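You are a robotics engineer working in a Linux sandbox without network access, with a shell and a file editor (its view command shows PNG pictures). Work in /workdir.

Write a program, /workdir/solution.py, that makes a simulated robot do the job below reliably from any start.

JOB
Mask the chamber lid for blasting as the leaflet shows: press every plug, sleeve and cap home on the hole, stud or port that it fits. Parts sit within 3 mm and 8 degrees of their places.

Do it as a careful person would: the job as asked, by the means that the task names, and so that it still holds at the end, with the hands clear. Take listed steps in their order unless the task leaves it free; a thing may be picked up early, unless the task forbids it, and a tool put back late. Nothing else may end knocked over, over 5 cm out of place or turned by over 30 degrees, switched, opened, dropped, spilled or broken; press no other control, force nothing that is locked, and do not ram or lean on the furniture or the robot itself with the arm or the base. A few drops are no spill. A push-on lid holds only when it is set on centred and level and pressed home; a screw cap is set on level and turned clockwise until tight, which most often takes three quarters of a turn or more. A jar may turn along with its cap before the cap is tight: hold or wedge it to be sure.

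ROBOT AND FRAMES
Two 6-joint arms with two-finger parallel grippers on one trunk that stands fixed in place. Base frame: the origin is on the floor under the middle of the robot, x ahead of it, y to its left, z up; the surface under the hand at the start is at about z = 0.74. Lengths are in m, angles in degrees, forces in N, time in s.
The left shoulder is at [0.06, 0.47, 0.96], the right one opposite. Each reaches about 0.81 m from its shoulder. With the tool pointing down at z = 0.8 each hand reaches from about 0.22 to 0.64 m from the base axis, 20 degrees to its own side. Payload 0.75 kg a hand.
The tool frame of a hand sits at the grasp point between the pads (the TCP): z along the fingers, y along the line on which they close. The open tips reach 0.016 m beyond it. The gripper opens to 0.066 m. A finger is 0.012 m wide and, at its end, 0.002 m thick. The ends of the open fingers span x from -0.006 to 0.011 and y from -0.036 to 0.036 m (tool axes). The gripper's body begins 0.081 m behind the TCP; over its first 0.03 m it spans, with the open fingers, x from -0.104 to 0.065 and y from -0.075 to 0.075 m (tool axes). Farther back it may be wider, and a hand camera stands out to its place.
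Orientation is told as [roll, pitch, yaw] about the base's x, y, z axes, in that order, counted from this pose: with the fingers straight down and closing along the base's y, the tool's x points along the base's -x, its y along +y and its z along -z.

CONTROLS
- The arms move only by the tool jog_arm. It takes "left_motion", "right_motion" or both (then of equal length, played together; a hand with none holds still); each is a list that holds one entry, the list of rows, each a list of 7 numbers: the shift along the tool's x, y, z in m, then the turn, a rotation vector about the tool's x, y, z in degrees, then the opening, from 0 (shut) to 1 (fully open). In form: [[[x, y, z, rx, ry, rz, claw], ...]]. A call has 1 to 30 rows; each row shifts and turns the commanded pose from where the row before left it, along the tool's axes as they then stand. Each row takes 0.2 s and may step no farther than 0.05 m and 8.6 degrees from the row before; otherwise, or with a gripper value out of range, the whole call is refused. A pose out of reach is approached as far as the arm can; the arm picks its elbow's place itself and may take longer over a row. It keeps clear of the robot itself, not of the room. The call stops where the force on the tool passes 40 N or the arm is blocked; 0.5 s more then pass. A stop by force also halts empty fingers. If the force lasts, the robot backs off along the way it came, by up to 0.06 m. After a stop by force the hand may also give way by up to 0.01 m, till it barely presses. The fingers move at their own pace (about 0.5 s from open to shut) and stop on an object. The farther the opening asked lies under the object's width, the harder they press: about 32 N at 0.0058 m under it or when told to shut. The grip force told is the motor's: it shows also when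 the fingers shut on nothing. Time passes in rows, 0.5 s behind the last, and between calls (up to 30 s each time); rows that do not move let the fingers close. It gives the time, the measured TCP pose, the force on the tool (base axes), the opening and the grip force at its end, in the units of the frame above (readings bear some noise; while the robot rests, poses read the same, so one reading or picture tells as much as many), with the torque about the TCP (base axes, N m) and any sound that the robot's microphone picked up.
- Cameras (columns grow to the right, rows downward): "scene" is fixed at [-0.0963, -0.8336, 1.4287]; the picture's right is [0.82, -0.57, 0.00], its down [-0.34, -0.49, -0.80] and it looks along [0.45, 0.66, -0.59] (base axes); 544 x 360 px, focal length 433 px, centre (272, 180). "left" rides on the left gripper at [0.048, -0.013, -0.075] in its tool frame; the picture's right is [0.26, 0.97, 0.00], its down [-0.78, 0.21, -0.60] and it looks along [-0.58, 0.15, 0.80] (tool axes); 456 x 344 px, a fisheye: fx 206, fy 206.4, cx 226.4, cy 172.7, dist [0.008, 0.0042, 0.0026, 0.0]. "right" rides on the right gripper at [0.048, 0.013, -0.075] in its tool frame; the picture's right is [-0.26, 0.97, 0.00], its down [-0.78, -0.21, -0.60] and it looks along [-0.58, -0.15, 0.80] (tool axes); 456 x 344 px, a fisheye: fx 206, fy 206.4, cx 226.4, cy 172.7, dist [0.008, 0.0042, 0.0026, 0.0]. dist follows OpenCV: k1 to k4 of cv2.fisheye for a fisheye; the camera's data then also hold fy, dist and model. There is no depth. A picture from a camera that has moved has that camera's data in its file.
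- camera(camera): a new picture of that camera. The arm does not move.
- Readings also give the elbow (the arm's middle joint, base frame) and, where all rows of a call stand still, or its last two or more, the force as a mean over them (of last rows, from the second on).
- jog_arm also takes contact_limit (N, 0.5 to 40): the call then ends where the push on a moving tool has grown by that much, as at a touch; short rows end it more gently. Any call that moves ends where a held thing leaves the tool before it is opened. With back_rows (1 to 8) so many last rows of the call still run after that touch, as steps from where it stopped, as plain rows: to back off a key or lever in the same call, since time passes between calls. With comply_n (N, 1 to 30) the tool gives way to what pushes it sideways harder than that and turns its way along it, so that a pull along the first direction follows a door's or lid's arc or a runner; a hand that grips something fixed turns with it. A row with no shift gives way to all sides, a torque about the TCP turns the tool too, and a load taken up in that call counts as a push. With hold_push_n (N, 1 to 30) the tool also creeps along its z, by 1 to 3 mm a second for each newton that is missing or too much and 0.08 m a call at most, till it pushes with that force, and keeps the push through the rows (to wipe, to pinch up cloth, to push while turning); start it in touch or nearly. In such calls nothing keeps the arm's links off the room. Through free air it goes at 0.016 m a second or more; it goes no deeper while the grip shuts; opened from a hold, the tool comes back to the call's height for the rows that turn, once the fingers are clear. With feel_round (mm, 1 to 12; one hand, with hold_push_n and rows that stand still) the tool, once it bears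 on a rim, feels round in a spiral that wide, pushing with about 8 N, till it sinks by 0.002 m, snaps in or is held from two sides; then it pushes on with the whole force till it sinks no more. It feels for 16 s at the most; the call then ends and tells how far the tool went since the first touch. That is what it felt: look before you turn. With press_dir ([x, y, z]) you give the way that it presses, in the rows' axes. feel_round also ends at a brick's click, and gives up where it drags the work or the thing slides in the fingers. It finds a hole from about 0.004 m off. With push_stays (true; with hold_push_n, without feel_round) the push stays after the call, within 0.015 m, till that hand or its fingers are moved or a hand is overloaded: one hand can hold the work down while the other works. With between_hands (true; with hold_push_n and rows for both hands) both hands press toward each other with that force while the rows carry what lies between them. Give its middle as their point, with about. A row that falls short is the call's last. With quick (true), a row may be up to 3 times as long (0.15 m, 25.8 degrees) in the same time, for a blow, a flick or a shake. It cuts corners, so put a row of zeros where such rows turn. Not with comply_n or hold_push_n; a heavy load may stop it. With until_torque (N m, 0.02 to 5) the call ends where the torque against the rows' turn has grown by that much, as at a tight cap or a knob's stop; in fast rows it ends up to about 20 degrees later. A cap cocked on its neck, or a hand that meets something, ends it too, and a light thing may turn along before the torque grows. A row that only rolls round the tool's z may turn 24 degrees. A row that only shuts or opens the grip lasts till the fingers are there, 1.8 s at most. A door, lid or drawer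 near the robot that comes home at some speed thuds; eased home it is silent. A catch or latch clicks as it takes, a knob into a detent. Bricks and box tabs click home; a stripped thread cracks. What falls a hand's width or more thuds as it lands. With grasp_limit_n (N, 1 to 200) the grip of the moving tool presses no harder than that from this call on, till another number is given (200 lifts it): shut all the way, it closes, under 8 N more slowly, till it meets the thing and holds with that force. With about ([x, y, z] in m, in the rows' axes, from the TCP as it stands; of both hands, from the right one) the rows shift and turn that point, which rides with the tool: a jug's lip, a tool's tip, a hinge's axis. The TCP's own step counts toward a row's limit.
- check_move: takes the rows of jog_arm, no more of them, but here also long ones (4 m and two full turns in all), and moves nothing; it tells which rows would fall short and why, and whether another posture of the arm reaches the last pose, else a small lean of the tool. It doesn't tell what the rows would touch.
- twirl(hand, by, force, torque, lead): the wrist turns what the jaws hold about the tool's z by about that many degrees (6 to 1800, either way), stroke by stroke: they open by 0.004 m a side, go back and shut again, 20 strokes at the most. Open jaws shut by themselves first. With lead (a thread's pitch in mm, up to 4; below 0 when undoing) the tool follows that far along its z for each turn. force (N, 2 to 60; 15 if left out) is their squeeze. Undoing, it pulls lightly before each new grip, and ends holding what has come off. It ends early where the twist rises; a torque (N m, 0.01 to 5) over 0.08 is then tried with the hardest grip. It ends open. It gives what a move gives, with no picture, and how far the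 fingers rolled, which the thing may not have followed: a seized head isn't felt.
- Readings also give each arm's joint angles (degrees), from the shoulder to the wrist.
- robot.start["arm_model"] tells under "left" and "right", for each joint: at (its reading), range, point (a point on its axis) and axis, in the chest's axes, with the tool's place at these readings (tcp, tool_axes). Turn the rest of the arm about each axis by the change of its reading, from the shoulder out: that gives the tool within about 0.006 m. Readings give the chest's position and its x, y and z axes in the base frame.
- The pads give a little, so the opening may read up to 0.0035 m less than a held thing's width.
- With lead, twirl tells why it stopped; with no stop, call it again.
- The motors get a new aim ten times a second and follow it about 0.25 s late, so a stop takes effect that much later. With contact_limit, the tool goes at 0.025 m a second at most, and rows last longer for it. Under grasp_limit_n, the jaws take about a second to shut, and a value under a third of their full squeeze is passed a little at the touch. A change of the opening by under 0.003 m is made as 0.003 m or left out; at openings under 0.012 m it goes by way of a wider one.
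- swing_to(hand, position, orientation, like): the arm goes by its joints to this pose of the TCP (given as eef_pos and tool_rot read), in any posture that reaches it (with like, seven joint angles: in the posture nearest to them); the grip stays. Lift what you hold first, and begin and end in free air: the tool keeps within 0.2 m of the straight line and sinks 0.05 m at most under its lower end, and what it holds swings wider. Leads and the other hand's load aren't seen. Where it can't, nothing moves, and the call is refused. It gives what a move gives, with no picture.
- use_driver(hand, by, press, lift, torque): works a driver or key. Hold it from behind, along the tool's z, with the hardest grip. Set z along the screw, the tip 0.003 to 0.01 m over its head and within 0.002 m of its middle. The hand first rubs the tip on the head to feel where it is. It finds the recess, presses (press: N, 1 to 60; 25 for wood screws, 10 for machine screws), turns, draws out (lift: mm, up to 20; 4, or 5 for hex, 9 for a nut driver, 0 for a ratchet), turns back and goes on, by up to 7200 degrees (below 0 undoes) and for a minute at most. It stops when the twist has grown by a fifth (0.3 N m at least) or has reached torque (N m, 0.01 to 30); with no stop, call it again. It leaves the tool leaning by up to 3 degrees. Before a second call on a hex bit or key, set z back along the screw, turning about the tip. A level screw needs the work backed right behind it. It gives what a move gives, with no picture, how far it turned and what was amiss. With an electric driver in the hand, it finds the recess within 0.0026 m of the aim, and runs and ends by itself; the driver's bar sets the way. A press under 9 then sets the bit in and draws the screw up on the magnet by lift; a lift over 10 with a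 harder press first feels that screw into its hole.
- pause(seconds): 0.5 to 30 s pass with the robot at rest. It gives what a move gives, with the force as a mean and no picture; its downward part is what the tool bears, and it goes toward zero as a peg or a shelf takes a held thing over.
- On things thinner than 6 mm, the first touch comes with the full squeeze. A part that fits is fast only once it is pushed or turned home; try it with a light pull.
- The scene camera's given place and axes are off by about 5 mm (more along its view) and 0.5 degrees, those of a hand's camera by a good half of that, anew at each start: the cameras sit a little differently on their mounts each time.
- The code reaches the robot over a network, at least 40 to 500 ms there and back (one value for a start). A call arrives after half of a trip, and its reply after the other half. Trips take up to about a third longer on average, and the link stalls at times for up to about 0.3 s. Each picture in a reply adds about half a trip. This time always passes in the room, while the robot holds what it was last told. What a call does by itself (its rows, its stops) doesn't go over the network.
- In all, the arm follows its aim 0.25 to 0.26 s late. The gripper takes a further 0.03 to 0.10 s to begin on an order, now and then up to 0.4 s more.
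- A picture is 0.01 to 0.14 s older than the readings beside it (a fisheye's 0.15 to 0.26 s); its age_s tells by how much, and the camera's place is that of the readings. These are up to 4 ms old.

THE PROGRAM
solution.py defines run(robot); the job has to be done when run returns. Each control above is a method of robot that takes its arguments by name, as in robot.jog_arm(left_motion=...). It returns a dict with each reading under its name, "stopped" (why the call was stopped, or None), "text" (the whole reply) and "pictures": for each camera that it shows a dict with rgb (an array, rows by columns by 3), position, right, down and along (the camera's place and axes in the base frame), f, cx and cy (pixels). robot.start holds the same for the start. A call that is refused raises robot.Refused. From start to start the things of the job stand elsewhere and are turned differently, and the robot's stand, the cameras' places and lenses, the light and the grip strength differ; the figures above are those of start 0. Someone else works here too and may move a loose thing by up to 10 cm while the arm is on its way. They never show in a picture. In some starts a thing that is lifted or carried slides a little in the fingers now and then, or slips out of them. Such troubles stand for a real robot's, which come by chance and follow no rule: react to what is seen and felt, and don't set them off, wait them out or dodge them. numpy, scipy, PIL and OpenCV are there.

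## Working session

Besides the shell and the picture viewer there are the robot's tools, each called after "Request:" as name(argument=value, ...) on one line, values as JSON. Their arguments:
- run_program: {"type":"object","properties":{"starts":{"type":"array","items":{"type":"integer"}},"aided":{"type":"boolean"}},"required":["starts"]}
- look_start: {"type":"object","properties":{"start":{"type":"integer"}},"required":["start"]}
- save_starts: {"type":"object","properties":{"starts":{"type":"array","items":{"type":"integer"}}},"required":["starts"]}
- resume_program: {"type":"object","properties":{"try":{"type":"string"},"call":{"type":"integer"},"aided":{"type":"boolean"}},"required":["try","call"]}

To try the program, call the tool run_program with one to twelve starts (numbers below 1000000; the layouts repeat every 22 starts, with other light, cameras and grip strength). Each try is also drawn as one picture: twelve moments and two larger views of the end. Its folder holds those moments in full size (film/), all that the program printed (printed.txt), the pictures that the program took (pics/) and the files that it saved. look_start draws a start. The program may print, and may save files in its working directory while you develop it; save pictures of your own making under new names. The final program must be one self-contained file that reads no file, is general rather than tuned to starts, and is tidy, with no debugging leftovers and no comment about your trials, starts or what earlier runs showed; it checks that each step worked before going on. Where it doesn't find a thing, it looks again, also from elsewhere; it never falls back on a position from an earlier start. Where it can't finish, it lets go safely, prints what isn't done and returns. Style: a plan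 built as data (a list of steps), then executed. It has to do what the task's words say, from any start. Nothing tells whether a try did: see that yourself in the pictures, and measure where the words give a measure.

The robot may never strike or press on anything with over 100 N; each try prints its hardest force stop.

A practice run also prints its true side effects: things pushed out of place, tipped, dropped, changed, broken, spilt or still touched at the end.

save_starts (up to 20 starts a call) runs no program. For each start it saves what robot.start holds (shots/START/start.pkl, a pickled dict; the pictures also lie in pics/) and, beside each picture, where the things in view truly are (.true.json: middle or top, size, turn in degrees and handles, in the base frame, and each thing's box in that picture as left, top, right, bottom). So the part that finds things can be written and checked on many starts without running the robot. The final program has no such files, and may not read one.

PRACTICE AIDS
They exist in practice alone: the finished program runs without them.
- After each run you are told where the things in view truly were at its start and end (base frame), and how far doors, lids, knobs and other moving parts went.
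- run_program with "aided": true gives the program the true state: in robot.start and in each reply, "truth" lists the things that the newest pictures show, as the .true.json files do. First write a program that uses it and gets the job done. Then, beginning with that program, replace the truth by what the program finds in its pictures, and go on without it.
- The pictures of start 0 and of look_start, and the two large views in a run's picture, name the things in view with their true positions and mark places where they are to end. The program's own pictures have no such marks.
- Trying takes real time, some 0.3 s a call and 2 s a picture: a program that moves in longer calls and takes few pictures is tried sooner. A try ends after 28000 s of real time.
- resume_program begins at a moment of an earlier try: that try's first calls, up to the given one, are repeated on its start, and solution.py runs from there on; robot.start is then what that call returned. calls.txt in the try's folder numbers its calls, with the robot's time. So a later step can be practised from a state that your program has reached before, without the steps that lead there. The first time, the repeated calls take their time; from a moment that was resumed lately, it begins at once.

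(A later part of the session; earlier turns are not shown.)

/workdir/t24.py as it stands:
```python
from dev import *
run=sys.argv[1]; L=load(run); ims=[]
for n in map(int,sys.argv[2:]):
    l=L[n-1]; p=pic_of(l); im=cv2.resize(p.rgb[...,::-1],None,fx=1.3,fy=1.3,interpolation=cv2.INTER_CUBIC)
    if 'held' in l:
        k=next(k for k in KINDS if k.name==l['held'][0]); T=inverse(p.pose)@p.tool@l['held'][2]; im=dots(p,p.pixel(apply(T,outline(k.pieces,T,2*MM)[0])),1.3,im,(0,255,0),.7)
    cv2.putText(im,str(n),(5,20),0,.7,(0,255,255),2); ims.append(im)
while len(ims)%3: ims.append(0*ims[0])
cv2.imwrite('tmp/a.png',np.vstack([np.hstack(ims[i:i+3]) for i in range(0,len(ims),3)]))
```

Request:
run_program(starts=[142,143,150,151,133,134,136,146])

```text
start 142: the program ran to its end; ended at 2603 s after 1136 calls; force stops 0; side effects: none; picture: runs/027_start142/film.png
truly, at the start (base frame, m): small masking plug middle [0.509, 0.167, 0.747], turned 113.0 degrees; small masking plug middle [0.291, 0.024, 0.747], turned -178.0 degrees; small masking plug middle [0.359, 0.038, 0.747], turned -85.0 degrees; small masking plug middle [0.578, 0.123, 0.747], turned 114.0 degrees; large masking plug middle [0.389, -0.038, 0.749], turned -127.0 degrees; large masking plug middle [0.613, 0.004, 0.749], turned 116.0 degrees; large masking plug middle [0.354, -0.105, 0.749], turned -133.0 degrees; stud sleeve middle [0.535, 0.266, 0.747], turned -128.0 degrees; stud sleeve middle [0.445, 0.114, 0.747], turned 160.0 degrees; slot plug middle [0.461, -0.231, 0.749], turned 172.0 degrees; wide port cap middle [0.63, 0.235, 0.747], turned -117.0 degrees; wide port cap middle [0.324, -0.025, 0.747], turned -1.0 degrees; narrow port cap middle [0.328,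 0.096, 0.747], turned 78.0 degrees; narrow port cap middle [0.366, -0.42, 0.747], turned 7.0 degrees
truly, at the end (base frame, m): small masking plug middle [0.441, -0.144, 0.78], turned 19.0 degrees; small masking plug middle [0.548, -0.144, 0.78], turned -92.0 degrees; small masking plug middle [0.441, 0.064, 0.78], turned -157.0 degrees; small masking plug middle [0.549, 0.065, 0.78], turned 99.0 degrees; large masking plug middle [0.447, 0.012, 0.781], turned -163.0 degrees; large masking plug middle [0.447, -0.092, 0.78], turned -39.0 degrees; large masking plug middle [0.448, -0.04, 0.781], turned -171.0 degrees; stud sleeve middle [0.487, 0.016, 0.789], turned 155.0 degrees; stud sleeve middle [0.487, -0.096, 0.789], turned -179.0 degrees; slot plug middle [0.487, -0.04, 0.792], turned 90.0 degrees; wide port cap middle [0.533, -0.004, 0.806], turned 88.0 degrees; wide port cap middle [0.527, -0.07, 0.81], turned -106.0 degrees; narrow port cap middle [0.328, 0.096, 0.747], turned 78.0 degrees; narrow port cap middle [0.366, -0.42, 0.747], turned 7.0 degrees; leaflet middle [0.718, -0.328, 0.873], turned -90.0 degrees; pole rod middle [0.525, 0.687, 0.782], turned -90.0 degrees

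start 143: the program ran to its end; ended at 2323 s after 858 calls; force stops 0; side effects: none; picture: runs/027_start143/film.png
truly, at the start (base frame, m): small masking plug middle [0.559, 0.354, 0.747], turned 3.0 degrees; small masking plug middle [0.443, 0.28, 0.747], turned 145.0 degrees; small masking plug middle [0.553, 0.311, 0.747], turned 98.0 degrees; small masking plug middle [0.608, 0.176, 0.747], turned -112.0 degrees; large masking plug middle [0.61, 0.018, 0.749], turned 126.0 degrees; large masking plug middle [0.357, -0.334, 0.749], turned 177.0 degrees; large masking plug middle [0.521, -0.242, 0.749], turned 51.0 degrees; stud sleeve middle [0.674, 0.088, 0.747], turned 82.0 degrees; stud sleeve middle [0.411, 0.087, 0.747], turned 37.0 degrees; slot plug middle [0.354, 0.107, 0.749], turned 106.0 degrees; wide port cap middle [0.369, 0.517, 0.747], turned 3.0 degrees; wide port cap middle [0.542, -0.175, 0.747], turned -33.0 degrees; narrow port cap middle [0.633, 0.355, 0.747], turned 117.0 degrees; narrow port cap middle [0.314, -0.282, 0.747], turned -170.0 degrees; leaflet middle [0.7, -0.239, 0.873], turned -92.0 degrees
truly, at the end (base frame, m): small masking plug middle [0.441, 0.164, 0.78], turned -130.0 degrees; small masking plug middle [0.549, -0.044, 0.78], turned 132.0 degrees; small masking plug middle [0.549, 0.164, 0.78], turned 97.0 degrees; small masking plug middle [0.441, -0.044, 0.78], turned 130.0 degrees; large masking plug middle [0.447, 0.008, 0.78], turned 94.0 degrees; large masking plug middle [0.446, 0.06, 0.781], turned -157.0 degrees; large masking plug middle [0.446, 0.112, 0.781], turned -136.0 degrees; stud sleeve middle [0.487, 0.116, 0.789], turned -157.0 degrees; stud sleeve middle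 [0.487, 0.004, 0.789], turned -176.0 degrees; slot plug middle [0.486, 0.06, 0.793], turned 90.0 degrees; wide port cap middle [0.533, 0.096, 0.806], turned 70.0 degrees; wide port cap middle [0.533, 0.024, 0.806], turned -63.0 degrees; narrow port cap middle [0.501, 0.171, 0.811], turned -166.0 degrees; narrow port cap middle [0.501, -0.051, 0.811], turned 28.0 degrees; filament middle [0.44, 0.749, 0.756], turned -90.0 degrees
Not masked: []

start 150: the program ran to its end; ended at 2603 s after 1009 calls; force stops 1, the hardest at 40 N; side effects: none; picture: runs/027_start150/film.png
truly, at the start (base frame, m): small masking plug middle [0.637, 0.189, 0.747], turned -39.0 degrees; small masking plug middle [0.33, 0.253, 0.747], turned -177.0 degrees; small masking plug middle [0.611, 0.112, 0.747], turned 33.0 degrees; small masking plug middle [0.531, 0.194, 0.747], turned 107.0 degrees; large masking plug middle [0.314, -0.112, 0.749], turned -55.0 degrees; large masking plug middle [0.509, -0.226, 0.749], turned 119.0 degrees; large masking plug middle [0.493, -0.339, 0.749], turned -96.0 degrees; stud sleeve middle [0.522, 0.338, 0.747], turned 4.0 degrees; stud sleeve middle [0.378, 0.112, 0.747], turned 76.0 degrees; slot plug middle [0.529, -0.25, 0.749], turned -53.0 degrees; wide port cap middle [0.338, -0.024, 0.747], turned -162.0 degrees; wide port cap middle [0.491, -0.461, 0.747], turned -9.0 degrees; narrow port cap middle [0.468, 0.315, 0.747], turned -163.0 degrees; narrow port cap middle [0.634, -0.035, 0.747], turned -121.0 degrees
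truly, at the end (base frame, m): small masking plug middle [0.44, -0.144, 0.78], turned 29.0 degrees; small masking plug middle [0.549, -0.144, 0.781], turned 148.0 degrees; small masking plug middle [0.441, 0.065, 0.78], turned 71.0 degrees; small masking plug middle [0.548, 0.064, 0.78], turned 93.0 degrees; large masking plug middle [0.447, 0.012, 0.78], turned -168.0 degrees; large masking plug middle [0.447, -0.092, 0.78], turned 125.0 degrees; large masking plug middle [0.447, -0.04, 0.78], turned 180.0 degrees; stud sleeve middle [0.487, 0.016, 0.789], turned -164.0 degrees; stud sleeve middle [0.487, -0.096, 0.789], turned 156.0 degrees; slot plug middle [0.488, -0.04, 0.793], turned 90.0 degrees; wide port cap middle [0.533, -0.004, 0.806], turned 107.0 degrees; wide port cap middle [0.614, 0.024, 0.747], turned 95.0 degrees; narrow port cap middle [0.468, 0.315, 0.747], turned -163.0 degrees; narrow port cap middle [0.415, -0.53, 0.747], turned -38.0 degrees; leaflet middle [0.72, -0.326, 0.873], turned -88.0 degrees

start 151: the program ran to its end; ended at 1694 s after 763 calls; force stops 0; side effects: none; picture: runs/027_start151/film.png
truly, at the start (base frame, m): small masking plug middle [0.597, 0.174, 0.747], turned 103.0 degrees; small masking plug middle [0.357, 0.336, 0.747], turned 77.0 degrees; small masking plug middle [0.431, 0.173, 0.747], turned -173.0 degrees; small masking plug middle [0.309, 0.243, 0.747], turned 154.0 degrees; large masking plug middle [0.383, -0.024, 0.749], turned 90.0 degrees; large masking plug middle [0.593, 0.023, 0.749], turned 140.0 degrees; large masking plug middle [0.347, -0.175, 0.749], turned 93.0 degrees; stud sleeve middle [0.529, 0.252, 0.747], turned 10.0 degrees; stud sleeve middle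 [0.369, 0.059, 0.747], turned -35.0 degrees; slot plug middle [0.314, -0.096, 0.749], turned 89.0 degrees; wide port cap middle [0.731, 0.218, 0.747], turned 60.0 degrees; wide port cap middle [0.346, 0.129, 0.747], turned -69.0 degrees; narrow port cap middle [0.459, 0.403, 0.747], turned -118.0 degrees; narrow port cap middle [0.479, -0.333, 0.747], turned -8.0 degrees; leaflet middle [0.694, -0.277, 0.873], turned -89.0 degrees
truly, at the end (base frame, m): small masking plug middle [0.549, 0.114, 0.78], turned 97.0 degrees; small masking plug middle [0.441, -0.094, 0.781], turned -82.0 degrees; small masking plug middle [0.441, 0.114, 0.78], turned -135.0 degrees; small masking plug middle [0.549, -0.094, 0.78], turned 114.0 degrees; large masking plug middle [0.448, 0.062, 0.781], turned 170.0 degrees; large masking plug middle [0.447, -0.042, 0.78], turned -11.0 degrees; large masking plug middle [0.447, 0.01, 0.78], turned -154.0 degrees; stud sleeve middle [0.487, 0.066, 0.789], turned 179.0 degrees; stud sleeve middle [0.487, -0.046, 0.789], turned 163.0 degrees; slot plug middle [0.487, 0.01, 0.792], turned 90.0 degrees; wide port cap middle [0.533, -0.026, 0.806], turned 18.0 degrees; wide port cap middle [0.533, 0.046, 0.806], turned -111.0 degrees; narrow port cap middle [0.501, 0.121, 0.811], turned 91.0 degrees; narrow port cap middle [0.501, -0.101, 0.811], turned -125.0 degrees; pole rod middle [0.525, 0.737, 0.782], turned -90.0 degrees
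Not masked: []

start 133: the program ran to its end; ended at 1732 s after 696 calls; force stops 0; side effects: none; picture: runs/027_start133/film.png
truly, at the start (base frame, m): small masking plug middle [0.569, 0.335, 0.747], turned -19.0 degrees; small masking plug middle [0.494, 0.287, 0.747], turned -175.0 degrees; small masking plug middle [0.551, 0.238, 0.747], turned -60.0 degrees; small masking plug middle [0.36, 0.112, 0.747], turned 151.0 degrees; large masking plug middle [0.604, -0.236, 0.749], turned -132.0 degrees; large masking plug middle [0.443, -0.042, 0.749], turned -105.0 degrees; large masking plug middle [0.367, -0.063, 0.749], turned -104.0 degrees; stud sleeve middle [0.371, 0.399, 0.747], turned 170.0 degrees; stud sleeve middle [0.391, 0.058, 0.747], turned 62.0 degrees; slot plug middle [0.381, -0.407, 0.749], turned 175.0 degrees; wide port cap middle [0.518, 0.16, 0.747], turned 114.0 degrees; wide port cap middle [0.419, -0.145, 0.747], turned -111.0 degrees; narrow port cap middle [0.359, 0.305, 0.747], turned -90.0 degrees; narrow port cap middle [0.55, -0.293, 0.747], turned -29.0 degrees
truly, at the end (base frame, m): small masking plug middle [0.491, 0.064, 0.781], turned 148.0 degrees; small masking plug middle [0.599, -0.144, 0.781], turned 125.0 degrees; small masking plug middle [0.491, -0.144, 0.781], turned -56.0 degrees; small masking plug middle [0.599, 0.064, 0.78], turned 86.0 degrees; large masking plug middle [0.497, -0.04, 0.78], turned -167.0 degrees; large masking plug middle [0.497, -0.092, 0.78], turned -178.0 degrees; large masking plug middle [0.497, 0.012, 0.78], turned -157.0 degrees; stud sleeve middle [0.537, -0.096, 0.789], turned -170.0 degrees; stud sleeve middle [0.537, 0.016, 0.789], turned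 -141.0 degrees; slot plug middle [0.537, -0.04, 0.792], turned 90.0 degrees; wide port cap middle [0.583, -0.076, 0.806], turned 149.0 degrees; wide port cap middle [0.583, -0.004, 0.806], turned 48.0 degrees; narrow port cap middle [0.551, 0.071, 0.811], turned 55.0 degrees; narrow port cap middle [0.551, -0.151, 0.811], turned -66.0 degrees; pole rod middle [0.575, 0.687, 0.782], turned -90.0 degrees
Not masked: []

start 134: the program ran to its end; ended at 2152 s after 973 calls; force stops 1, the hardest at 48 N; side effects: none; picture: runs/027_start134/film.png
truly, at the start (base frame, m): small masking plug middle [0.339, 0.427, 0.747], turned -124.0 degrees; small masking plug middle [0.332, -0.024, 0.747], turned 137.0 degrees; small masking plug middle [0.365, 0.376, 0.747], turned 120.0 degrees; small masking plug middle [0.574, 0.096, 0.747], turned 65.0 degrees; large masking plug middle [0.483, -0.239, 0.749], turned 172.0 degrees; large masking plug middle [0.262, -0.064, 0.749], turned 155.0 degrees; large masking plug middle [0.534, -0.215, 0.749], turned 139.0 degrees; stud sleeve middle [0.302, 0.06, 0.747], turned 153.0 degrees; stud sleeve middle [0.6, 0.16, 0.747], turned 174.0 degrees; slot plug middle [0.346, -0.128, 0.749], turned 102.0 degrees; wide port cap middle [0.451, 0.298, 0.747], turned 179.0 degrees; wide port cap middle [0.278, -0.129, 0.747], turned -171.0 degrees; narrow port cap middle [0.519, 0.386, 0.747], turned 85.0 degrees; narrow port cap middle [0.271, -0.344, 0.747], turned 9.0 degrees; leaflet middle [0.667, -0.332, 0.873], turned -90.0 degrees
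truly, at the end (base frame, m): small masking plug middle [0.499, -0.144, 0.78], turned 124.0 degrees; small masking plug middle [0.391, 0.064, 0.78], turned 52.0 degrees; small masking plug middle [0.499, 0.064, 0.78], turned 78.0 degrees; small masking plug middle [0.392, -0.144, 0.78], turned 139.0 degrees; large masking plug middle [0.397, -0.04, 0.78], turned 164.0 degrees; large masking plug middle [0.397, -0.092, 0.78], turned -81.0 degrees; large masking plug middle [0.398, 0.012, 0.781], turned 178.0 degrees; stud sleeve middle [0.437, 0.016, 0.789], turned -153.0 degrees; stud sleeve middle [0.437, -0.096, 0.789], turned 169.0 degrees; slot plug middle [0.437, -0.04, 0.792], turned 90.0 degrees; wide port cap middle [0.483, -0.076, 0.806], turned 42.0 degrees; wide port cap middle [0.483, -0.004, 0.806], turned 119.0 degrees; narrow port cap middle [0.451, 0.071, 0.811], turned -46.0 degrees; narrow port cap middle [0.451, -0.151, 0.811], turned 16.0 degrees; pole rod middle [0.475, 0.687, 0.782], turned -90.0 degrees; pole rod middle [0.475, 0.739, 0.782], turned -90.0 degrees
Not masked: []

start 136: the program ran to its end; ended at 1548 s after 740 calls; force stops 0; side effects: none; picture: runs/027_start136/film.png
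truly, at the start (base frame, m): small masking plug middle [0.459, 0.431, 0.747], turned -41.0 degrees; small masking plug middle [0.313, 0.258, 0.747], turned -3.0 degrees; small masking plug middle [0.364, 0.134, 0.747], turned 4.0 degrees; small masking plug middle [0.282, 0.345, 0.747], turned -67.0 degrees; large masking plug middle [0.413, 0.344, 0.749], turned -73.0 degrees; large masking plug middle [0.326, 0.089, 0.749], turned 64.0 degrees; large masking plug middle [0.32, -0.086, 0.749], turned -165.0 degrees; stud sleeve middle [0.336, 0.313, 0.747], turned 14.0 degrees; stud sleeve middle [0.469, 0.457, 0.747], turned -46.0 degrees; slot plug middle [0.476, 0.044, 0.749], turned 70.0 degrees; wide port cap middle [0.487, 0.528, 0.747], turned 113.0 degrees; wide port cap middle [0.57, -0.008, 0.747], turned -78.0 degrees; narrow port cap middle [0.624, 0.252, 0.747], turned 70.0 degrees; narrow port cap middle [0.405, 0.233, 0.747], turned -128.0 degrees; leaflet middle [0.714, -0.025, 0.873], turned -90.0 degrees
truly, at the end (base frame, m): small masking plug middle [0.441, 0.156, 0.78], turned 132.0 degrees; small masking plug middle [0.549, 0.156, 0.78], turned -121.0 degrees; small masking plug middle [0.549, 0.363, 0.78], turned 106.0 degrees; large masking plug middle [0.447, 0.208, 0.78], turned 178.0 degrees; large masking plug middle [0.447, 0.26, 0.78], turned 109.0 degrees; stud sleeve middle [0.487, 0.204, 0.789], turned 178.0 degrees; stud sleeve middle [0.487, 0.316, 0.789], turned -168.0 degrees; slot plug middle [0.487, 0.26, 0.792], turned 90.0 degrees; wide port cap middle [0.533, 0.296, 0.806], turned -167.0 degrees; wide port cap middle [0.533, 0.224, 0.806], turned -33.0 degrees; narrow port cap middle [0.501, 0.149, 0.811], turned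 74.0 degrees; narrow port cap middle [0.501, 0.371, 0.811], turned 110.0 degrees
Not masked: []

start 146: the program ran to its end; ended at 1637 s after 652 calls; force stops 0; side effects: none; picture: runs/027_start146/film.png
truly, at the start (base frame, m): small masking plug middle [0.535, 0.287, 0.747], turned 132.0 degrees; small masking plug middle [0.496, 0.356, 0.747], turned 71.0 degrees; small masking plug middle [0.272, 0.107, 0.747], turned 155.0 degrees; small masking plug middle [0.417, 0.427, 0.747], turned 110.0 degrees; large masking plug middle [0.423, -0.268, 0.749], turned -120.0 degrees; large masking plug middle [0.506, -0.405, 0.749], turned -110.0 degrees; large masking plug middle [0.345, -0.132, 0.749], turned -119.0 degrees; stud sleeve middle [0.479, 0.206, 0.747], turned 103.0 degrees; stud sleeve middle [0.274, 0.296, 0.747], turned -97.0 degrees; slot plug middle [0.27, -0.325, 0.749], turned 63.0 degrees; wide port cap middle [0.319, 0.039, 0.747], turned -40.0 degrees; wide port cap middle [0.55, 0.025, 0.747], turned -131.0 degrees; narrow port cap middle [0.609, 0.121, 0.747], turned 65.0 degrees; narrow port cap middle [0.286, -0.077, 0.747], turned -52.0 degrees; leaflet middle [0.664, -0.251, 0.873], turned -88.0 degrees
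truly, at the end (base frame, m): small masking plug middle [0.499, 0.114, 0.78], turned 73.0 degrees; small masking plug middle [0.499, -0.094, 0.78], turned 151.0 degrees; small masking plug middle [0.391, -0.094, 0.78], turned 165.0 degrees; large masking plug middle [0.397, 0.062, 0.781], turned -87.0 degrees; large masking plug middle [0.397, 0.01, 0.781], turned -155.0 degrees; large masking plug middle [0.397, -0.042, 0.78], turned 179.0 degrees; stud sleeve middle [0.437, -0.046, 0.789], turned -170.0 degrees; stud sleeve middle [0.437, 0.066, 0.789], turned -154.0 degrees; slot plug middle [0.437, 0.01, 0.793], turned 89.0 degrees; wide port cap middle [0.483, 0.046, 0.806], turned 12.0 degrees; wide port cap middle [0.483, -0.026, 0.806], turned -89.0 degrees; narrow port cap middle [0.451, -0.101, 0.811], turned -113.0 degrees; pole rod middle [0.475, 0.737, 0.782], turned -90.0 degrees
Not masked: []
```

```bash
cd /workdir; sed -n '1,9p' tmp/mon.txt; for s in 142 150; do echo "#### $s"; grep -E "^==|TROUB|STOP|HEARD|REACH|END|LATE|awkward|fetch|rough|rake|drag|enter .* False|search|REFUS" runs/027_start$s/say.txt | cut -c1-150; done
```

```text
15:45:30
Mem:            3984         338        3308          13         562        3645
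  RSS %CPU COMMAND;19260  0.5 python3.13;13976  0.5 process_api; 4156  0.0 sh;
15:46:00
Mem:            3984         340        3306          13         562        3644
  RSS %CPU COMMAND;19260  0.5 python3.13;13976  0.5 process_api; 4160  0.0 sh;
15:46:30
Mem:            3984        1048        2575          13         585        2936
  RSS %CPU COMMAND;138080 7.8 python3.13;138056 7.5 python3.13;137984 7.4 python3.13;
#### 142
  rough 7.9 left lean 44 slope 24 open 28
  awkward ('blue', [117.2, 43.2])
 fetch 58 blue [117.2, 43.2]
  rough 7.4 left lean 40 slope -12 open 50
  best_rake 2.4 left [18.2, 40.6, 0.6]
  rake 60
   drag 67 ([-1.3, -0.3, 5.6], array([-23.3,  22.2,  14.9])) > [-3.9, -3.9, -0.1] [ 5.1 -4.9 -1.9]
  rough 1.3 left lean 8 slope 0 open 57
  rough 2.7 left lean 43 slope 12 open 28
  awkward None
== rear left corner hole 70 t 214.5
== rear right corner hole 113 t 306.3
   STOPPED 125 line_up stopped in row 5 (right hand): the held thing left the tool; the commanded pose is now the measured one
  !! TROUBLE 126 line_up the hand did not get there
  !! TROUBLE 141 measure_load a small plug does not show well in the hand
== front left corner hole 194 t 482.8
  !! TROUBLE 197 take a small plug is not as it was seen
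== front right corner hole 250 t 607.6
  search 250
  !! TROUBLE 262 line_up the small plug sits awkwardly in the hand
== middle front hole 313 t 736.8
== left front hole 344 t 801.8
== right front hole 389 t 895.5
 fetch 389 blue [139.7, 60.1]
  rough 4.4 left lean 47 slope 18 open 28
== left stud 445 t 1013.6
  enter 500 False [-4.4, 0.4, 30.2] tilt 1 F [4, -4, -2]
== right stud 539 t 1222.3
  !! TROUBLE 544 take a sleeve is not as it was seen
== slot 591 t 1328.9
  enter 632 False [1.2, 0.3, 13.2] tilt 2 F [3, 5, -3]
  enter 652 False [-0.7, 0.2, 14.8] tilt 2 F [3, 3, -3]
  enter 673 False [-0.7, -0.9, 12.9] tilt 2 F [2, 5, -3]
  !! TROUBLE 677 insert the slot plug does not go in at the slot
 fetch 685 orange [-159.6, -92.1]
  rough 1.0 right lean 0 slope 0 open 53
 fetch 704 orange [-159.9, -90.8]
  rough 1.0 right lean 0 slope 0 open 53
  enter 748 False [-0.8, -1.4, 11.6] tilt 2 F [3, 3, -4]
  enter 768 False [-0.3, -1.7, 14.6] tilt 1 F [2, 5, -4]
  enter 787 False [-0.0, -0.1, 14.5] tilt 1 F [3, 2, -3]
  !! TROUBLE 791 insert the slot plug does not go in at the slot
== left upright port 860 t 1994.0
 fetch 914 red [37.9, 36.1]
  !! TROUBLE 917 fetch a wide cap is not as it was seen
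 fetch 919 red [135.2, 275.2]
  rough 1.2 left lean 11 slope 0 open 57
   REACH 962 line_up right hand out of reach, approached as far as the arm can: row 1 (row 1: the arm is stretched; short by 0.009 m and 1.0 degrees)
  !! TROUBLE 963 line_up the hand did not get down to the left upright port
 fetch 971 red [-170.4, 41.7]
  rough 0.3 left lean 0 slope 0 open 57
  !! TROUBLE 998 take a wide cap is not as it was seen
  !! TROUBLE 1005 take a wide cap is not as it was seen
 fetch 1008 red [-174.7, 42.7]
  rough 0.1 left lean 0 slope 0 open 57
== right upright port 1059 t 2422.0
  search 1059
 fetch 1135 red [38.0, -36.0]
LATE
END 1136 t 2603.2 cpu 181 unfilled ['right upright port', 'left slanted port', 'right slanted port']
#### 150
  rough 2.2 left lean 27 slope -6 open 25
  rough 0.7 left lean 21 slope 0 open 25
  rough 0.8 right lean 0 slope 0 open 57
  rough inf None False
  awkward ('yellow', [138.5, 2.8])
 fetch 59 yellow [138.5, 2.8]
  rough inf None False
  best_rake 3.6 right [-8.5, -40.5, -1.0]
  rake 61
   drag 67 ([1.4, 1.2, 4.6], array([-6.8, -5.8,  3.2])) > [-1.5, -2.5, -7.5] [ 9.1  5.6 -2.5]
  rough 2.2 left lean 27 slope -6 open 25
  rough 0.7 left lean 21 slope 0 open 25
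  rough 0.8 right lean 0 slope 0 open 57
  rough 3.5 right lean 27 slope -18 open 46
  awkward ('yellow', [128.1, -16.2])
 fetch 70 yellow [128.1, -16.2]
  rough 3.0 right lean 29 slope -18 open 24
  rough 2.2 left lean 27 slope -6 open 25
  rough 0.7 left lean 21 slope 0 open 25
  rough 0.8 right lean 0 slope 0 open 57
  awkward None
== rear left corner hole 89 t 306.5
== rear right corner hole 143 t 439.8
== front left corner hole 195 t 557.3
 fetch 195 green [115.1, 151.4]
  rough 2.5 left lean 24 slope 0 open 39
== front right corner hole 258 t 706.6
 fetch 258 green [141.9, 229.9]
  rough 1.0 left lean 26 slope 0 open 25
  !! TROUBLE 284 take a small plug is not as it was seen
== middle front hole 322 t 869.4
== left front hole 363 t 955.0
== right front hole 399 t 1035.0
== left stud 451 t 1166.5
== right stud 496 t 1285.3
== slot 553 t 1409.3
  !! TROUBLE 561 take the jaws missed a slot plug
  enter 588 False [-0.6, -0.1, 13.8] tilt 3 F [1, 3, -3]
  enter 603 False [0.1, 0.7, 15.2] tilt 2 F [2, 3, -3]
  enter 624 False [0.4, 2.0, 16.7] tilt 1 F [2, 2, -3]
  !! TROUBLE 627 insert the slot plug does not go in at the slot
 fetch 635 orange [-169.9, 119.9]
  rough 1.3 left lean 0 slope 0 open 53
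 fetch 653 orange [-168.8, 120.1]
  rough 1.0 left lean 0 slope 0 open 53
  enter 725 False [-0.8, 2.2, 12.2] tilt 4 F [1, 3, -3]
  enter 747 False [-0.2, 1.9, 15.0] tilt 1 F [1, 0, -2]
  enter 769 False [-0.1, 3.2, 15.8] tilt 3 F [-1, 1, -3]
  !! TROUBLE 773 insert the slot plug does not go in at the slot
 fetch 781 orange [-143.1, -78.4]
  rough 1.1 right lean 0 slope 0 open 53
 fetch 805 orange [-145.0, -86.2]
  rough 1.0 right lean 0 slope 0 open 53
== left upright port 881 t 2267.7
   REACH 915 thumb right hand out of reach, approached as far as the arm can: row 1 (row 1: joint 2 at its end (1 is at the shoulder); short by 0.012 
  !! TROUBLE 916 thumb the hand did not get there
   STOPPED 935 thumb stopped in row 5 (right hand): the force on the tool passed its limit at 40 N (the readings are from after the stop); the command
 fetch 936 red [37.7, 35.8]
  !! TROUBLE 938 fetch a wide cap is not as it was seen
== right upright port 976 t 2491.4
 fetch 976 red [115.5, 64.8]
  rough inf None False
  best_rake 3.4 left [-0.1, 44.7, -0.1]
  rake 978
   drag 985 ([-1.7, -4.5, 6.9], array([-3.7,  3. ,  5.2])) > [-11.2, -10.1, -0.3] [ 3.6 -3.2  0.2]
 fetch 988 red [112.6, 56.4]
  rough inf None False
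  best_rake 4.5 left [17.2, 41.6, 0.0]
  rake 990
   drag 995 ([-0.0, -2.0, 3.9], array([-6.9,  3.3,  3.7])) > [-5.3, -3.3, -1.4] [ 2.6 -1.2 -2.6]
  !! TROUBLE 998 rake a wide cap did not budge
 fetch 998 red [115.5, 56.0]
  rough inf None False
  best_rake 4.4 left [1.0, 44.6, 0.6]
  rake 1000
   drag 1005 ([0.3, -0.6, 7.2], array([-6.5,  7.8,  7.6])) > [-3.6, -0.8, -3.0] [ 2.2 -0.5 -1.9]
 fetch 1008 red [118.5, 63.9]
LATE
END 1009 t 2603.2 cpu 209 unfilled ['right upright port', 'left slanted port', 'right slanted port']
```

```bash
cd /workdir && awk '/Mem/{print $3}' tmp/mon.txt | sort -n | tail -1; grep RSS tmp/mon.txt | sed -n '5p;10p;30p;50p'; awk '/== slot/,/== left upright/' runs/027_start142/say.txt | grep -v bear | cut -c1-140 | head -90
```

```text
3622
  RSS %CPU COMMAND;227100 5.6 python3.13;224696 5.4 python3.13;222576 5.4 python3.13;
  RSS %CPU COMMAND;458528 15.9 python3.13;410456 18.1 python3.13;404432 19.5 python3.13;
  RSS %CPU COMMAND;437776 16.7 python3.13;432176 9.2 python3.13;426804 7.9 python3.13;
  RSS %CPU COMMAND;447132 17.9 python3.13;415412 9.4 python3.13;397356 10.3 python3.13;
== slot 591 t 1328.9
 route 591 [-33.1, -190.2] 9.1 ['r b-80 l25 w49>bench', 'r b-60 l46 w49>seat'] 1s
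  refit 594 0.97 [0.1, -1.1, 0.5] 0
  refit 596 0.94 [0.1, -0.3, -0.2] 0
  took 599 24.8
  held 600 1.00 tip [0.4, -0.2, -1.0] turn [0.1, -0.6, -0.3]
  put_down 600
 route 606 [-160.4, -91.3] 4.5 ['r b-60 l46 w49>seat'] 0s
  refit 608 0.81 [0.4, -0.5, -0.9] 0
  refit 610 0.81 [-0.1, -0.0, 0.1] 0
  took 614 24.8
  held 615 0.92 tip [0.5, 0.1, -0.2] turn [-0.4, -0.6, 0.6]
  held 618 0.63 tip [0.1, 0.0, -0.2] turn [0.0, 0.0, -0.1]
  held 620 0.73 tip [-0.1, -0.1, 0.0] turn [0.1, -1.1, -0.1]
  lined 625 [-0.3, 0.7, 10.9] tilt 1 F [0, 0, 0] lean 58 lid [0.0, 0.0, 0.0]
  enter 632 False [1.2, 0.3, 13.2] tilt 2 F [3, 5, -3]
  held 636 0.88 tip [0.1, 0.0, -0.6] turn [0.0, 0.1, -0.1]
  held 639 0.65 tip [-0.0, 0.1, 0.4] turn [0.1, -0.7, -0.1]
  held 641 0.72 tip [-0.4, -0.3, 1.1] turn [0.5, -1.9, -0.7]
  lined 645 [-0.5, -0.2, 9.5] tilt 1 F [-1, -2, -2] lean 58 lid [0.0, 0.0, 0.0]
  enter 652 False [-0.7, 0.2, 14.8] tilt 2 F [3, 3, -3]
  held 656 0.89 tip [-0.3, -0.1, 0.3] turn [0.3, -1.6, -0.4]
  held 659 0.68 tip [0.1, 0.2, -0.7] turn [-0.1, -1.6, 0.2]
  held 661 0.79 tip [-0.0, 0.1, -0.5] turn [0.0, -2.0, -0.1]
  lined 666 [-0.0, -0.4, 10.8] tilt 1 F [1, -1, -1] lean 57 lid [0.2, 0.1, 0.0]
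  enter 673 False [-0.7, -0.9, 12.9] tilt 2 F [2, 5, -3]
  held 677 0.90 tip [-0.3, -0.1, 0.5] turn [0.0, -1.2, -0.1]
  !! TROUBLE 677 insert the slot plug does not go in at the slot
  recover 677
  put_aside 677
  put_down 677
  review 683
   now [0, 0, 0, 1, 2, 2]
 route 685 [-159.6, -92.1] inf [] 1s
 fetch 685 orange [-159.6, -92.1]
  refit 687 0.93 [-0.7, 0.5, 0.8] 0
  rough 1.0 right lean 0 slope 0 open 53
  refit 690 0.9 [-0.0, -0.2, 1.2] 0
  refit 692 0.91 [-0.0, -0.2, 0.2] 0
  took 696 42.9
  put_aside 696
  put_down 696
  review 702
   now [0, 0, 0, 1, 2, 2]
 route 704 [-159.9, -90.8] 9.0 ['r b-80 l24 w49>bench', 'r b-60 l46 w49>seat'] 1s
 fetch 704 orange [-159.9, -90.8]
  refit 706 0.87 [-0.6, -0.4, -1.0] 0
  rough 1.0 right lean 0 slope 0 open 53
  refit 708 0.82 [0.6, 0.5, 2.7] 0
  refit 710 0.84 [0.1, -0.2, -0.1] 0
  took 714 42.9
  put_aside 714
  put_down 714
  review 720
   now [0, 0, 0, 1, 2, 2]
 route 722 [-161.7, -90.3] 5.9 ['r b-65 l39 w49>seat'] 0s
  refit 725 0.97 [-0.1, -0.9, 0.5] 0
  refit 727 0.95 [0.2, -0.1, -0.2] 1
  took 731 24.8
  held 732 0.90 tip [0.4, 0.3, -1.3] turn [-0.4, 1.3, 0.9]
  held 735 0.99 tip [-0.1, 0.0, 0.4] turn [0.1, -0.1, -0.1]
  held 737 0.92 tip [-0.1, 0.1, 0.2] turn [0.1, -0.2, -0.1]
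  lined 741 [-0.4, 0.0, 9.9] tilt 1 F [1, 0, -2] lean 65 lid [0.0, 0.0, 0.0]
  enter 748 False [-0.8, -1.4, 11.6] tilt 2 F [3, 3, -4]
  held 752 0.98 tip [-0.4, -0.3, 0.6] turn [0.3, -2.9, -0.5]
  held 755 0.95 tip [0.1, 0.1, 0.2] turn [0.1, 1.2, -0.2]
  held 757 0.86 tip [-0.3, -0.0, 0.5] turn [0.1, -1.6, -0.1]
  lined 761 [0.1, -0.3, 11.2] tilt 1 F [0, 1, -1] lean 63 lid [0.0, -0.0, -0.0]
  enter 768 False [-0.3, -1.7, 14.6] tilt 1 F [2, 5, -4]
  held 772 0.99 tip [-0.2, 0.0, 0.2] turn [0.1, -1.0, -0.3]
  held 775 0.83 tip [0.1, 0.1, 0.1] turn [0.0, 0.6, -0.0]
  held 777 0.85 tip [-0.2, -0.1, 0.4] turn [0.2, -0.8, -0.3]
  lined 780 [0.2, 0.5, 11.6] tilt 0 F [0, 0, 0] lean 62 lid [0.0, 0.0, 0.0]
  enter 787 False [-0.0, -0.1, 14.5] tilt 1 F [3, 2, -3]
  held 791 0.98 tip [-0.0, -0.1, 0.0] turn [0.1, -0.2, -0.1]
  !! TROUBLE 791 insert the slot plug does not go in at the slot
  recover 791
  put_aside 791
  put_down 791
  review 797
   now [0, 0, 0, 1, 2, 2]
 route 799 [-157.5, -92.9] 10.0 ['r b-80 l25 w49>bench', 'r b55 l50 w49>seat'] 1s
  refit 801 0.96 [-0.1, 0.0, 0.6] 0
  refit 803 0.95 [-0.1, 0.1, 0.5] 0
  took 808 24.8
  held 809 1.00 tip [0.6, -0.3, -1.2] turn [0.1, -0.7, -0.4]
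  put_down 809
 route 816 [-171.0, 71.8] 4.6 ['r b-60 l46 w49>seat'] 0s
  refit 818 0.81 [-0.8, 0.3, -1.0] 1
  refit 820 0.8 [-0.1, -0.1, -0.1] 0
```

```bash
cd /workdir && for s in 143 151 133 134 136 146; do echo "#### $s"; grep -E "TROUB|STOP|HEARD|REACH|END|LATE|fetch|rake|drag|enter .* False|search|REFUS" runs/027_start$s/say.txt | cut -c1-150; awk '/== slot/,/== left upright/' runs/027_start$s/say.txt | grep -E "route|enter|press"; done
```

```text
#### 143
 fetch 61 blue [114.1, -43.0]
  best_rake 2.6 left [23.3, 33.6, -3.2]
  rake 65
   drag 71 ([0.1, -0.3, 0.9], array([-6.9,  5.1,  2.5])) > [-1.7, 1.3, -7.4] [0.5 0.7 1.5]
 fetch 74 white [179.7, 27.0]
  best_rake 1.8 left [0.0, 45.0, 0.0]
  rake 76
   drag 81 ([0.7, -1.4, 4.2], array([-2.2,  0.1,  3.1])) > [-6.4, -15.8, 6.2] [ 3.  -5.2 -1.3]
 fetch 84 white [179.7, 49.0]
  !! TROUBLE 90 take a sleeve is not as it was seen
 fetch 93 white [180.0, 47.9]
  !! TROUBLE 99 take a sleeve is not as it was seen
 fetch 102 white [179.6, 47.3]
  enter 530 False [-0.7, -0.8, 29.7] tilt 2 F [1, -3, -3]
 fetch 548 white [-80.5, 30.2]
  !! TROUBLE 555 take a sleeve is not as it was seen
  search 558
 fetch 580 white [-81.5, 29.2]
  !! TROUBLE 587 take a sleeve is not as it was seen
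 fetch 639 orange [-141.8, 47.5]
 fetch 797 yellow [-179.4, -341.7]
END 858 t 2323.0 cpu 285 unfilled []
 route 639 [-141.8, 47.5] inf [] 1s
 route 656 [-149.5, 78.3] 9.5 ['l b-80 l25 w49>bench', 'l b-60 l46 w49>seat'] 1s
 route 671 [-10.1, 320.7] 4.5 ['l b-60 l46 w49>seat'] 0s
  enter 694 True [0.3, -0.3, 5.4] tilt 1 F [-7, 4, 9]
  press 698 NO SNAP [0.2, 0.1, 5.2] tilt 1 F [-2, 1, 14]
  press 713 SNAP top [0.9, 0.6, 1.9] F [0, -1, 21]
#### 151
 fetch 60 blue [98.3, 12.0]
  best_rake 4.2 left [17.2, 39.2, -0.7]
  rake 63
   drag 68 ([1.2, -0.1, 1.9], array([-2. ,  1.2,  1.5])) > [-4.5, -6.0, 6.0] [ 0.4 -1.3  3.6]
 fetch 71 blue [93.5, 35.6]
  best_rake 2.3 left [16.7, 38.8, -1.4]
  rake 73
   drag 79 ([0.0, 0.2, 0.4], array([-1.2,  1.4,  1.3])) > [-3.0, -6.9, 4.5] [ 6.5 -5.5  0.3]
 fetch 82 blue [89.5, 65.0]
  best_rake 1.7 left [17.2, 40.3, -0.4]
  rake 84
   drag 89 ([-0.8, -0.8, 0.9], array([0.2, 0.5, 2.3])) > [2.3, 1.8, 4.4] [ 1.7 -0.3  1.2]
 fetch 377 blue [92.6, 97.1]
  enter 526 False [-2.6, -3.2, 28.8] tilt 0 F [4, -6, -3]
 fetch 555 orange [-179.9, -108.2]
  !! TROUBLE 585 take the jaws missed a slot plug
  enter 611 False [1.6, 1.3, 13.0] tilt 2 F [2, 4, -2]
END 763 t 1694.5 cpu 217 unfilled []
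 route 555 [-179.9, -108.2] inf [] 1s
 route 576 [-169.0, -117.7] 9.7 ['r b-80 l23 w49>bench', 'r b-60 l46 w49>seat'] 1s
 route 588 [-192.4, -106.1] 3.1 ['r b-40 l19 w49>seat'] 0s
  enter 611 False [1.6, 1.3, 13.0] tilt 2 F [2, 4, -2]
  enter 628 True [0.2, 0.2, 4.8] tilt 0 F [-7, -9, 8]
  press 632 NO SNAP [0.1, 0.0, 4.5] tilt 1 F [1, 1, 13]
  press 645 SNAP top [1.5, 0.6, 0.3] F [-4, -4, 21]
#### 133
  !! TROUBLE 367 take a sleeve is not as it was seen
 fetch 419 white [-95.6, 419.3]
   STOPPED 521 take stopped in row 3 (right hand): the held thing left the tool; the commanded pose is now the measured one
END 696 t 1731.8 cpu 100 unfilled []
 route 493 [-164.3, -367.6] 9.0 ['r b-80 l26 w49>bench', 'r b-60 l46 w49>seat'] 1s
 route 508 [-50.7, -417.4] 4.6 ['r b-60 l46 w49>seat'] 0s
  enter 539 True [0.7, -0.3, 4.8] tilt 0 F [-4, -4, 6]
  press 543 NO SNAP [0.9, -0.6, 4.1] tilt 1 F [1, 1, 12]
  press 553 SNAP top [1.7, 0.9, 1.9] F [3, 2, 18]
#### 134
  !! TROUBLE 196 take a small plug is not as it was seen
   STOPPED 243 line_up stopped in row 26 (left hand): the held thing left the tool; the commanded pose is now the measured one
  !! TROUBLE 244 line_up the hand did not get there
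 fetch 460 white [159.9, 199.7]
  enter 527 False [-1.3, 2.1, 27.9] tilt 1 F [0, 1, -3]
 fetch 557 orange [-98.7, -90.8]
  enter 605 False [0.5, 4.1, 15.8] tilt 1 F [-2, -4, -4]
  enter 626 False [1.2, 4.1, 16.3] tilt 2 F [-3, -4, -3]
   STOPPED 634 line_up stopped in row 6 (right hand): the force on the tool passed its limit at 48 N (the readings are from after the stop); the comma
  !! TROUBLE 635 line_up the hand did not get down to the slot
 fetch 645 orange [-1.5, -212.8]
  enter 704 False [-0.0, -1.4, 15.2] tilt 1 F [2, 4, -2]
  enter 722 False [0.7, -0.7, 15.4] tilt 1 F [2, 5, -4]
  enter 739 False [-0.1, 1.2, 14.7] tilt 1 F [2, 5, -4]
  !! TROUBLE 743 insert the slot plug does not go in at the slot
   STOPPED 773 take stopped in row 3 (right hand): the held thing left the tool; the commanded pose is now the measured one
  !! TROUBLE 781 line_up the hand did not get down to the slot
  enter 816 False [-0.5, -0.8, 14.2] tilt 1 F [2, 3, -3]
END 973 t 2151.9 cpu 147 unfilled []
 route 557 [-98.7, -90.8] inf [] 1s
 route 574 [-1.8, -220.2] 5.7 ['r b60 l45 w49>seat'] 0s
  enter 605 False [0.5, 4.1, 15.8] tilt 1 F [-2, -4, -4]
  enter 626 False [1.2, 4.1, 16.3] tilt 2 F [-3, -4, -3]
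 route 645 [-1.5, -212.8] 9.0 ['r b-80 l25 w49>bench', 'r b-60 l46 w49>seat'] 1s
 route 662 [1.9, -218.1] 9.1 ['r b-80 l24 w49>bench', 'r b-60 l46 w49>seat'] 1s
 route 682 [39.9, -309.5] 4.5 ['r b-60 l46 w49>seat'] 0s
  enter 704 False [-0.0, -1.4, 15.2] tilt 1 F [2, 4, -2]
  enter 722 False [0.7, -0.7, 15.4] tilt 1 F [2, 5, -4]
  enter 739 False [-0.1, 1.2, 14.7] tilt 1 F [2, 5, -4]
 route 751 [-1.6, -219.4] 9.3 ['r b-80 l25 w49>bench', 'r b55 l50 w49>seat'] 1s
 route 765 [-159.4, 21.2] 4.7 ['r b55 l51 w49>seat'] 0s
 route 790 [4.4, -226.7] 2.5 ['r b-15 l44 w49>seat'] 0s
  enter 816 False [-0.5, -0.8, 14.2] tilt 1 F [2, 3, -3]
  enter 831 True [-0.5, -0.0, 4.9] tilt 0 F [-5, -4, 12]
  press 835 NO SNAP [-0.7, -0.3, 4.7] tilt 0 F [1, 2, 9]
  press 845 SNAP top [0.6, -0.3, 1.3] F [2, 1, 18]
#### 136
  !! TROUBLE 329 take a large plug is not as it was seen
  search 332
  enter 393 False [-2.1, -0.7, 16.8] tilt 1 F [1, -2, -2]
 fetch 505 orange [-21.1, -211.4]
   STOPPED 667 line_up stopped in row 7 (left hand): the held thing left the tool; the commanded pose is now the measured one
  !! TROUBLE 668 line_up the hand did not get there
END 740 t 1547.5 cpu 107 unfilled []
 route 505 [-21.1, -211.4] inf [] 1s
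 route 524 [-170.2, -261.6] 9.8 ['r b-80 l25 w49>bench', 'l b60 l46 w49>seat'] 1s
 route 540 [-19.0, -258.9] 4.9 ['l b60 l46 w49>seat'] 0s
  enter 573 True [1.3, -0.1, 7.6] tilt 1 F [-13, 7, -13]
  press 577 NO SNAP [1.3, -0.6, 7.2] tilt 2 F [-4, 2, 11]
  press 592 SNAP top [1.9, 2.5, 1.0] F [-1, -2, 18]
#### 146
 fetch 54 red [105.5, 13.8]
  best_rake 1.7 left [19.0, 40.2, -0.4]
  rake 56
   drag 62 ([0.9, -1.5, 2.7], array([-1.9,  0.8,  1.4])) > [-6.2, -7.0, 0.4] [ 6.2 -6.2  0.4]
 fetch 516 red [115.3, 43.4]
END 652 t 1637.0 cpu 111 unfilled []
 route 446 [-175.0, -335.5] 9.0 ['r b-80 l25 w49>bench', 'r b-60 l46 w49>seat'] 1s
 route 461 [-1.8, -267.6] 4.5 ['r b-60 l46 w49>seat'] 0s
  enter 485 True [0.1, 0.2, 5.3] tilt 1 F [-2, -4, 5]
  press 489 SNAP [-0.3, 0.2, 0.7] tilt 2 F [5, 4, 9]
```

```bash
cd /workdir && awk '/== slot/,/== left upright/' runs/027_start142/say.txt | grep -E "bear|lined|enter" | cut -c1-140 | sed -n '1,14p;22,28p;43,60p'; echo; awk '/== slot/,/== left upright/' runs/027_start134/say.txt | grep -E "bear|lined|enter" | cut -c1-140 | sed -n '1,22p'; python t24.py runs/027_start142 615 618 620 735 737 755
```

```text
  lined 625 [-0.3, 0.7, 10.9] tilt 1 F [0, 0, 0] lean 58 lid [0.0, 0.0, 0.0]
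    bear 627 6 0.0 [1.4, 1.8, 9.2] tilt 1 F [-1, -2, 6]
    bear 628 5 1.5 [0.5, -1.4, 7.9] tilt 0 F [4, 2, 2]
    bear 629 6 2.5 [0.6, -0.6, 6.5] tilt 1 F [2, 1, 3]
    bear 630 11 1.2 [0.5, -0.6, 6.3] tilt 1 F [2, 1, 8]
    bear 631 6 3.5 [0.4, -0.5, 6.2] tilt 2 F [3, 2, 2]
  enter 632 False [1.2, 0.3, 13.2] tilt 2 F [3, 5, -3]
  lined 645 [-0.5, -0.2, 9.5] tilt 1 F [-1, -2, -2] lean 58 lid [0.0, 0.0, 0.0]
    bear 647 6 0.0 [-0.2, 0.1, 7.2] tilt 1 F [0, 1, 4]
    bear 648 5 1.5 [-0.1, 0.1, 7.1] tilt 1 F [1, 1, 4]
    bear 649 6 2.5 [-0.2, 0.2, 7.0] tilt 1 F [2, 2, 4]
    bear 650 11 1.2 [-0.2, 0.2, 6.9] tilt 2 F [3, 5, 10]
    bear 651 6 3.5 [-0.3, 0.4, 6.9] tilt 2 F [0, 0, 2]
  enter 652 False [-0.7, 0.2, 14.8] tilt 2 F [3, 3, -3]
  lined 741 [-0.4, 0.0, 9.9] tilt 1 F [1, 0, -2] lean 65 lid [0.0, 0.0, 0.0]
    bear 743 6 0.0 [-0.5, 0.0, 7.2] tilt 0 F [0, 1, 4]
    bear 744 5 1.5 [-0.3, 0.1, 6.8] tilt 0 F [1, 2, 5]
    bear 745 6 2.5 [-0.4, -0.1, 6.7] tilt 0 F [-1, -1, 6]
    bear 746 11 1.2 [-0.5, -0.1, 6.5] tilt 1 F [1, 3, 9]
    bear 747 6 3.5 [-0.6, -0.1, 6.4] tilt 1 F [0, -2, 6]
  enter 748 False [-0.8, -1.4, 11.6] tilt 2 F [3, 3, -4]
  lined 837 [-0.0, -0.0, 10.2] tilt 2 F [-1, -1, -1] lean 60 lid [0.0, 0.0, 0.0]
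    bear 839 6 0.0 [0.3, 0.6, 7.7] tilt 0 F [2, -2, 4]
    bear 840 5 1.5 [-0.0, -0.9, 7.0] tilt 0 F [3, 4, 0]
    bear 841 6 2.5 [-0.2, -1.0, 6.1] tilt 1 F [1, 1, 2]
    bear 842 11 1.2 [-0.2, -1.0, 5.3] tilt 1 F [3, 3, 8]
  enter 843 True [0.1, -0.7, 5.3] tilt 0 F [-8, -9, 7]
    bear 844 9 0.0 [0.0, -0.9, 5.3] tilt 0 F [0, -1, 10]
    bear 845 13 0.0 [0.1, -1.0, 5.2] tilt 0 F [0, 2, 10]
    bear 846 16 0.0 [0.1, -1.0, 5.1] tilt 1 F [3, 1, 15]
    bear 847 14 1.0 [-0.1, -1.1, 4.8] tilt 1 F [1, 2, 13]
    bear 855 10 0.0 [0.1, -0.0, -0.3] [2, 2, 12]
    bear 856 16 0.0 [0.4, 0.1, 0.1] [1, 1, 13]
    bear 857 21 0.0 [-0.4, -0.6, -2.8] [-1, -1, 16]
    bear 858 25 0.0 [0.8, -1.7, -2.0] [4, 2, 23]

  lined 598 [0.2, -0.4, 13.1] tilt 0 F [4, 3, 8] lean 58 lid [-0.3, -0.4, -0.0]
    bear 600 6 0.0 [-0.9, -1.4, 12.9] tilt 1 F [1, 3, 9]
    bear 601 5 1.5 [0.4, 0.2, 12.7] tilt 1 F [-1, -1, 5]
    bear 602 6 2.5 [0.2, 0.4, 11.7] tilt 1 F [-2, 0, 4]
    bear 603 11 1.2 [0.2, 0.3, 11.4] tilt 2 F [-1, 0, 10]
    bear 604 6 3.5 [-0.1, 0.4, 10.8] tilt 2 F [0, 1, 8]
  enter 605 False [0.5, 4.1, 15.8] tilt 1 F [-2, -4, -4]
  lined 619 [0.8, -1.7, 12.6] tilt 1 F [1, -2, 3] lean 57 lid [-0.1, -0.1, -0.1]
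    bear 621 6 0.0 [-0.0, -2.3, 12.6] tilt 1 F [2, 3, 7]
    bear 622 5 1.5 [1.3, 1.3, 10.6] tilt 1 F [-3, -2, 2]
    bear 623 6 2.5 [1.0, 1.2, 9.9] tilt 1 F [0, -1, 6]
    bear 624 11 1.2 [0.9, 1.0, 9.5] tilt 2 F [1, 3, 12]
    bear 625 6 3.5 [1.2, 1.1, 9.5] tilt 2 F [0, 0, 7]
  enter 626 False [1.2, 4.1, 16.3] tilt 2 F [-3, -4, -3]
  lined 697 [0.5, 0.1, 11.4] tilt 0 F [1, 2, -2] lean 59 lid [0.0, -0.0, -0.0]
    bear 699 6 0.0 [0.0, 0.6, 8.1] tilt 1 F [-1, -2, 6]
    bear 700 5 1.5 [-0.2, 0.2, 7.5] tilt 1 F [1, 0, 4]
    bear 701 6 2.5 [-0.1, 0.2, 7.3] tilt 1 F [0, 1, 6]
    bear 702 11 1.2 [-0.2, 0.3, 7.1] tilt 1 F [2, 1, 10]
    bear 703 6 3.5 [-0.3, -0.3, 7.2] tilt 1 F [-1, -1, 5]
  enter 704 False [-0.0, -1.4, 15.2] tilt 1 F [2, 4, -2]
  lined 715 [0.3, -0.2, 10.5] tilt 0 F [0, 0, -2] lean 60 lid [0.0, -0.0, -0.0]
```

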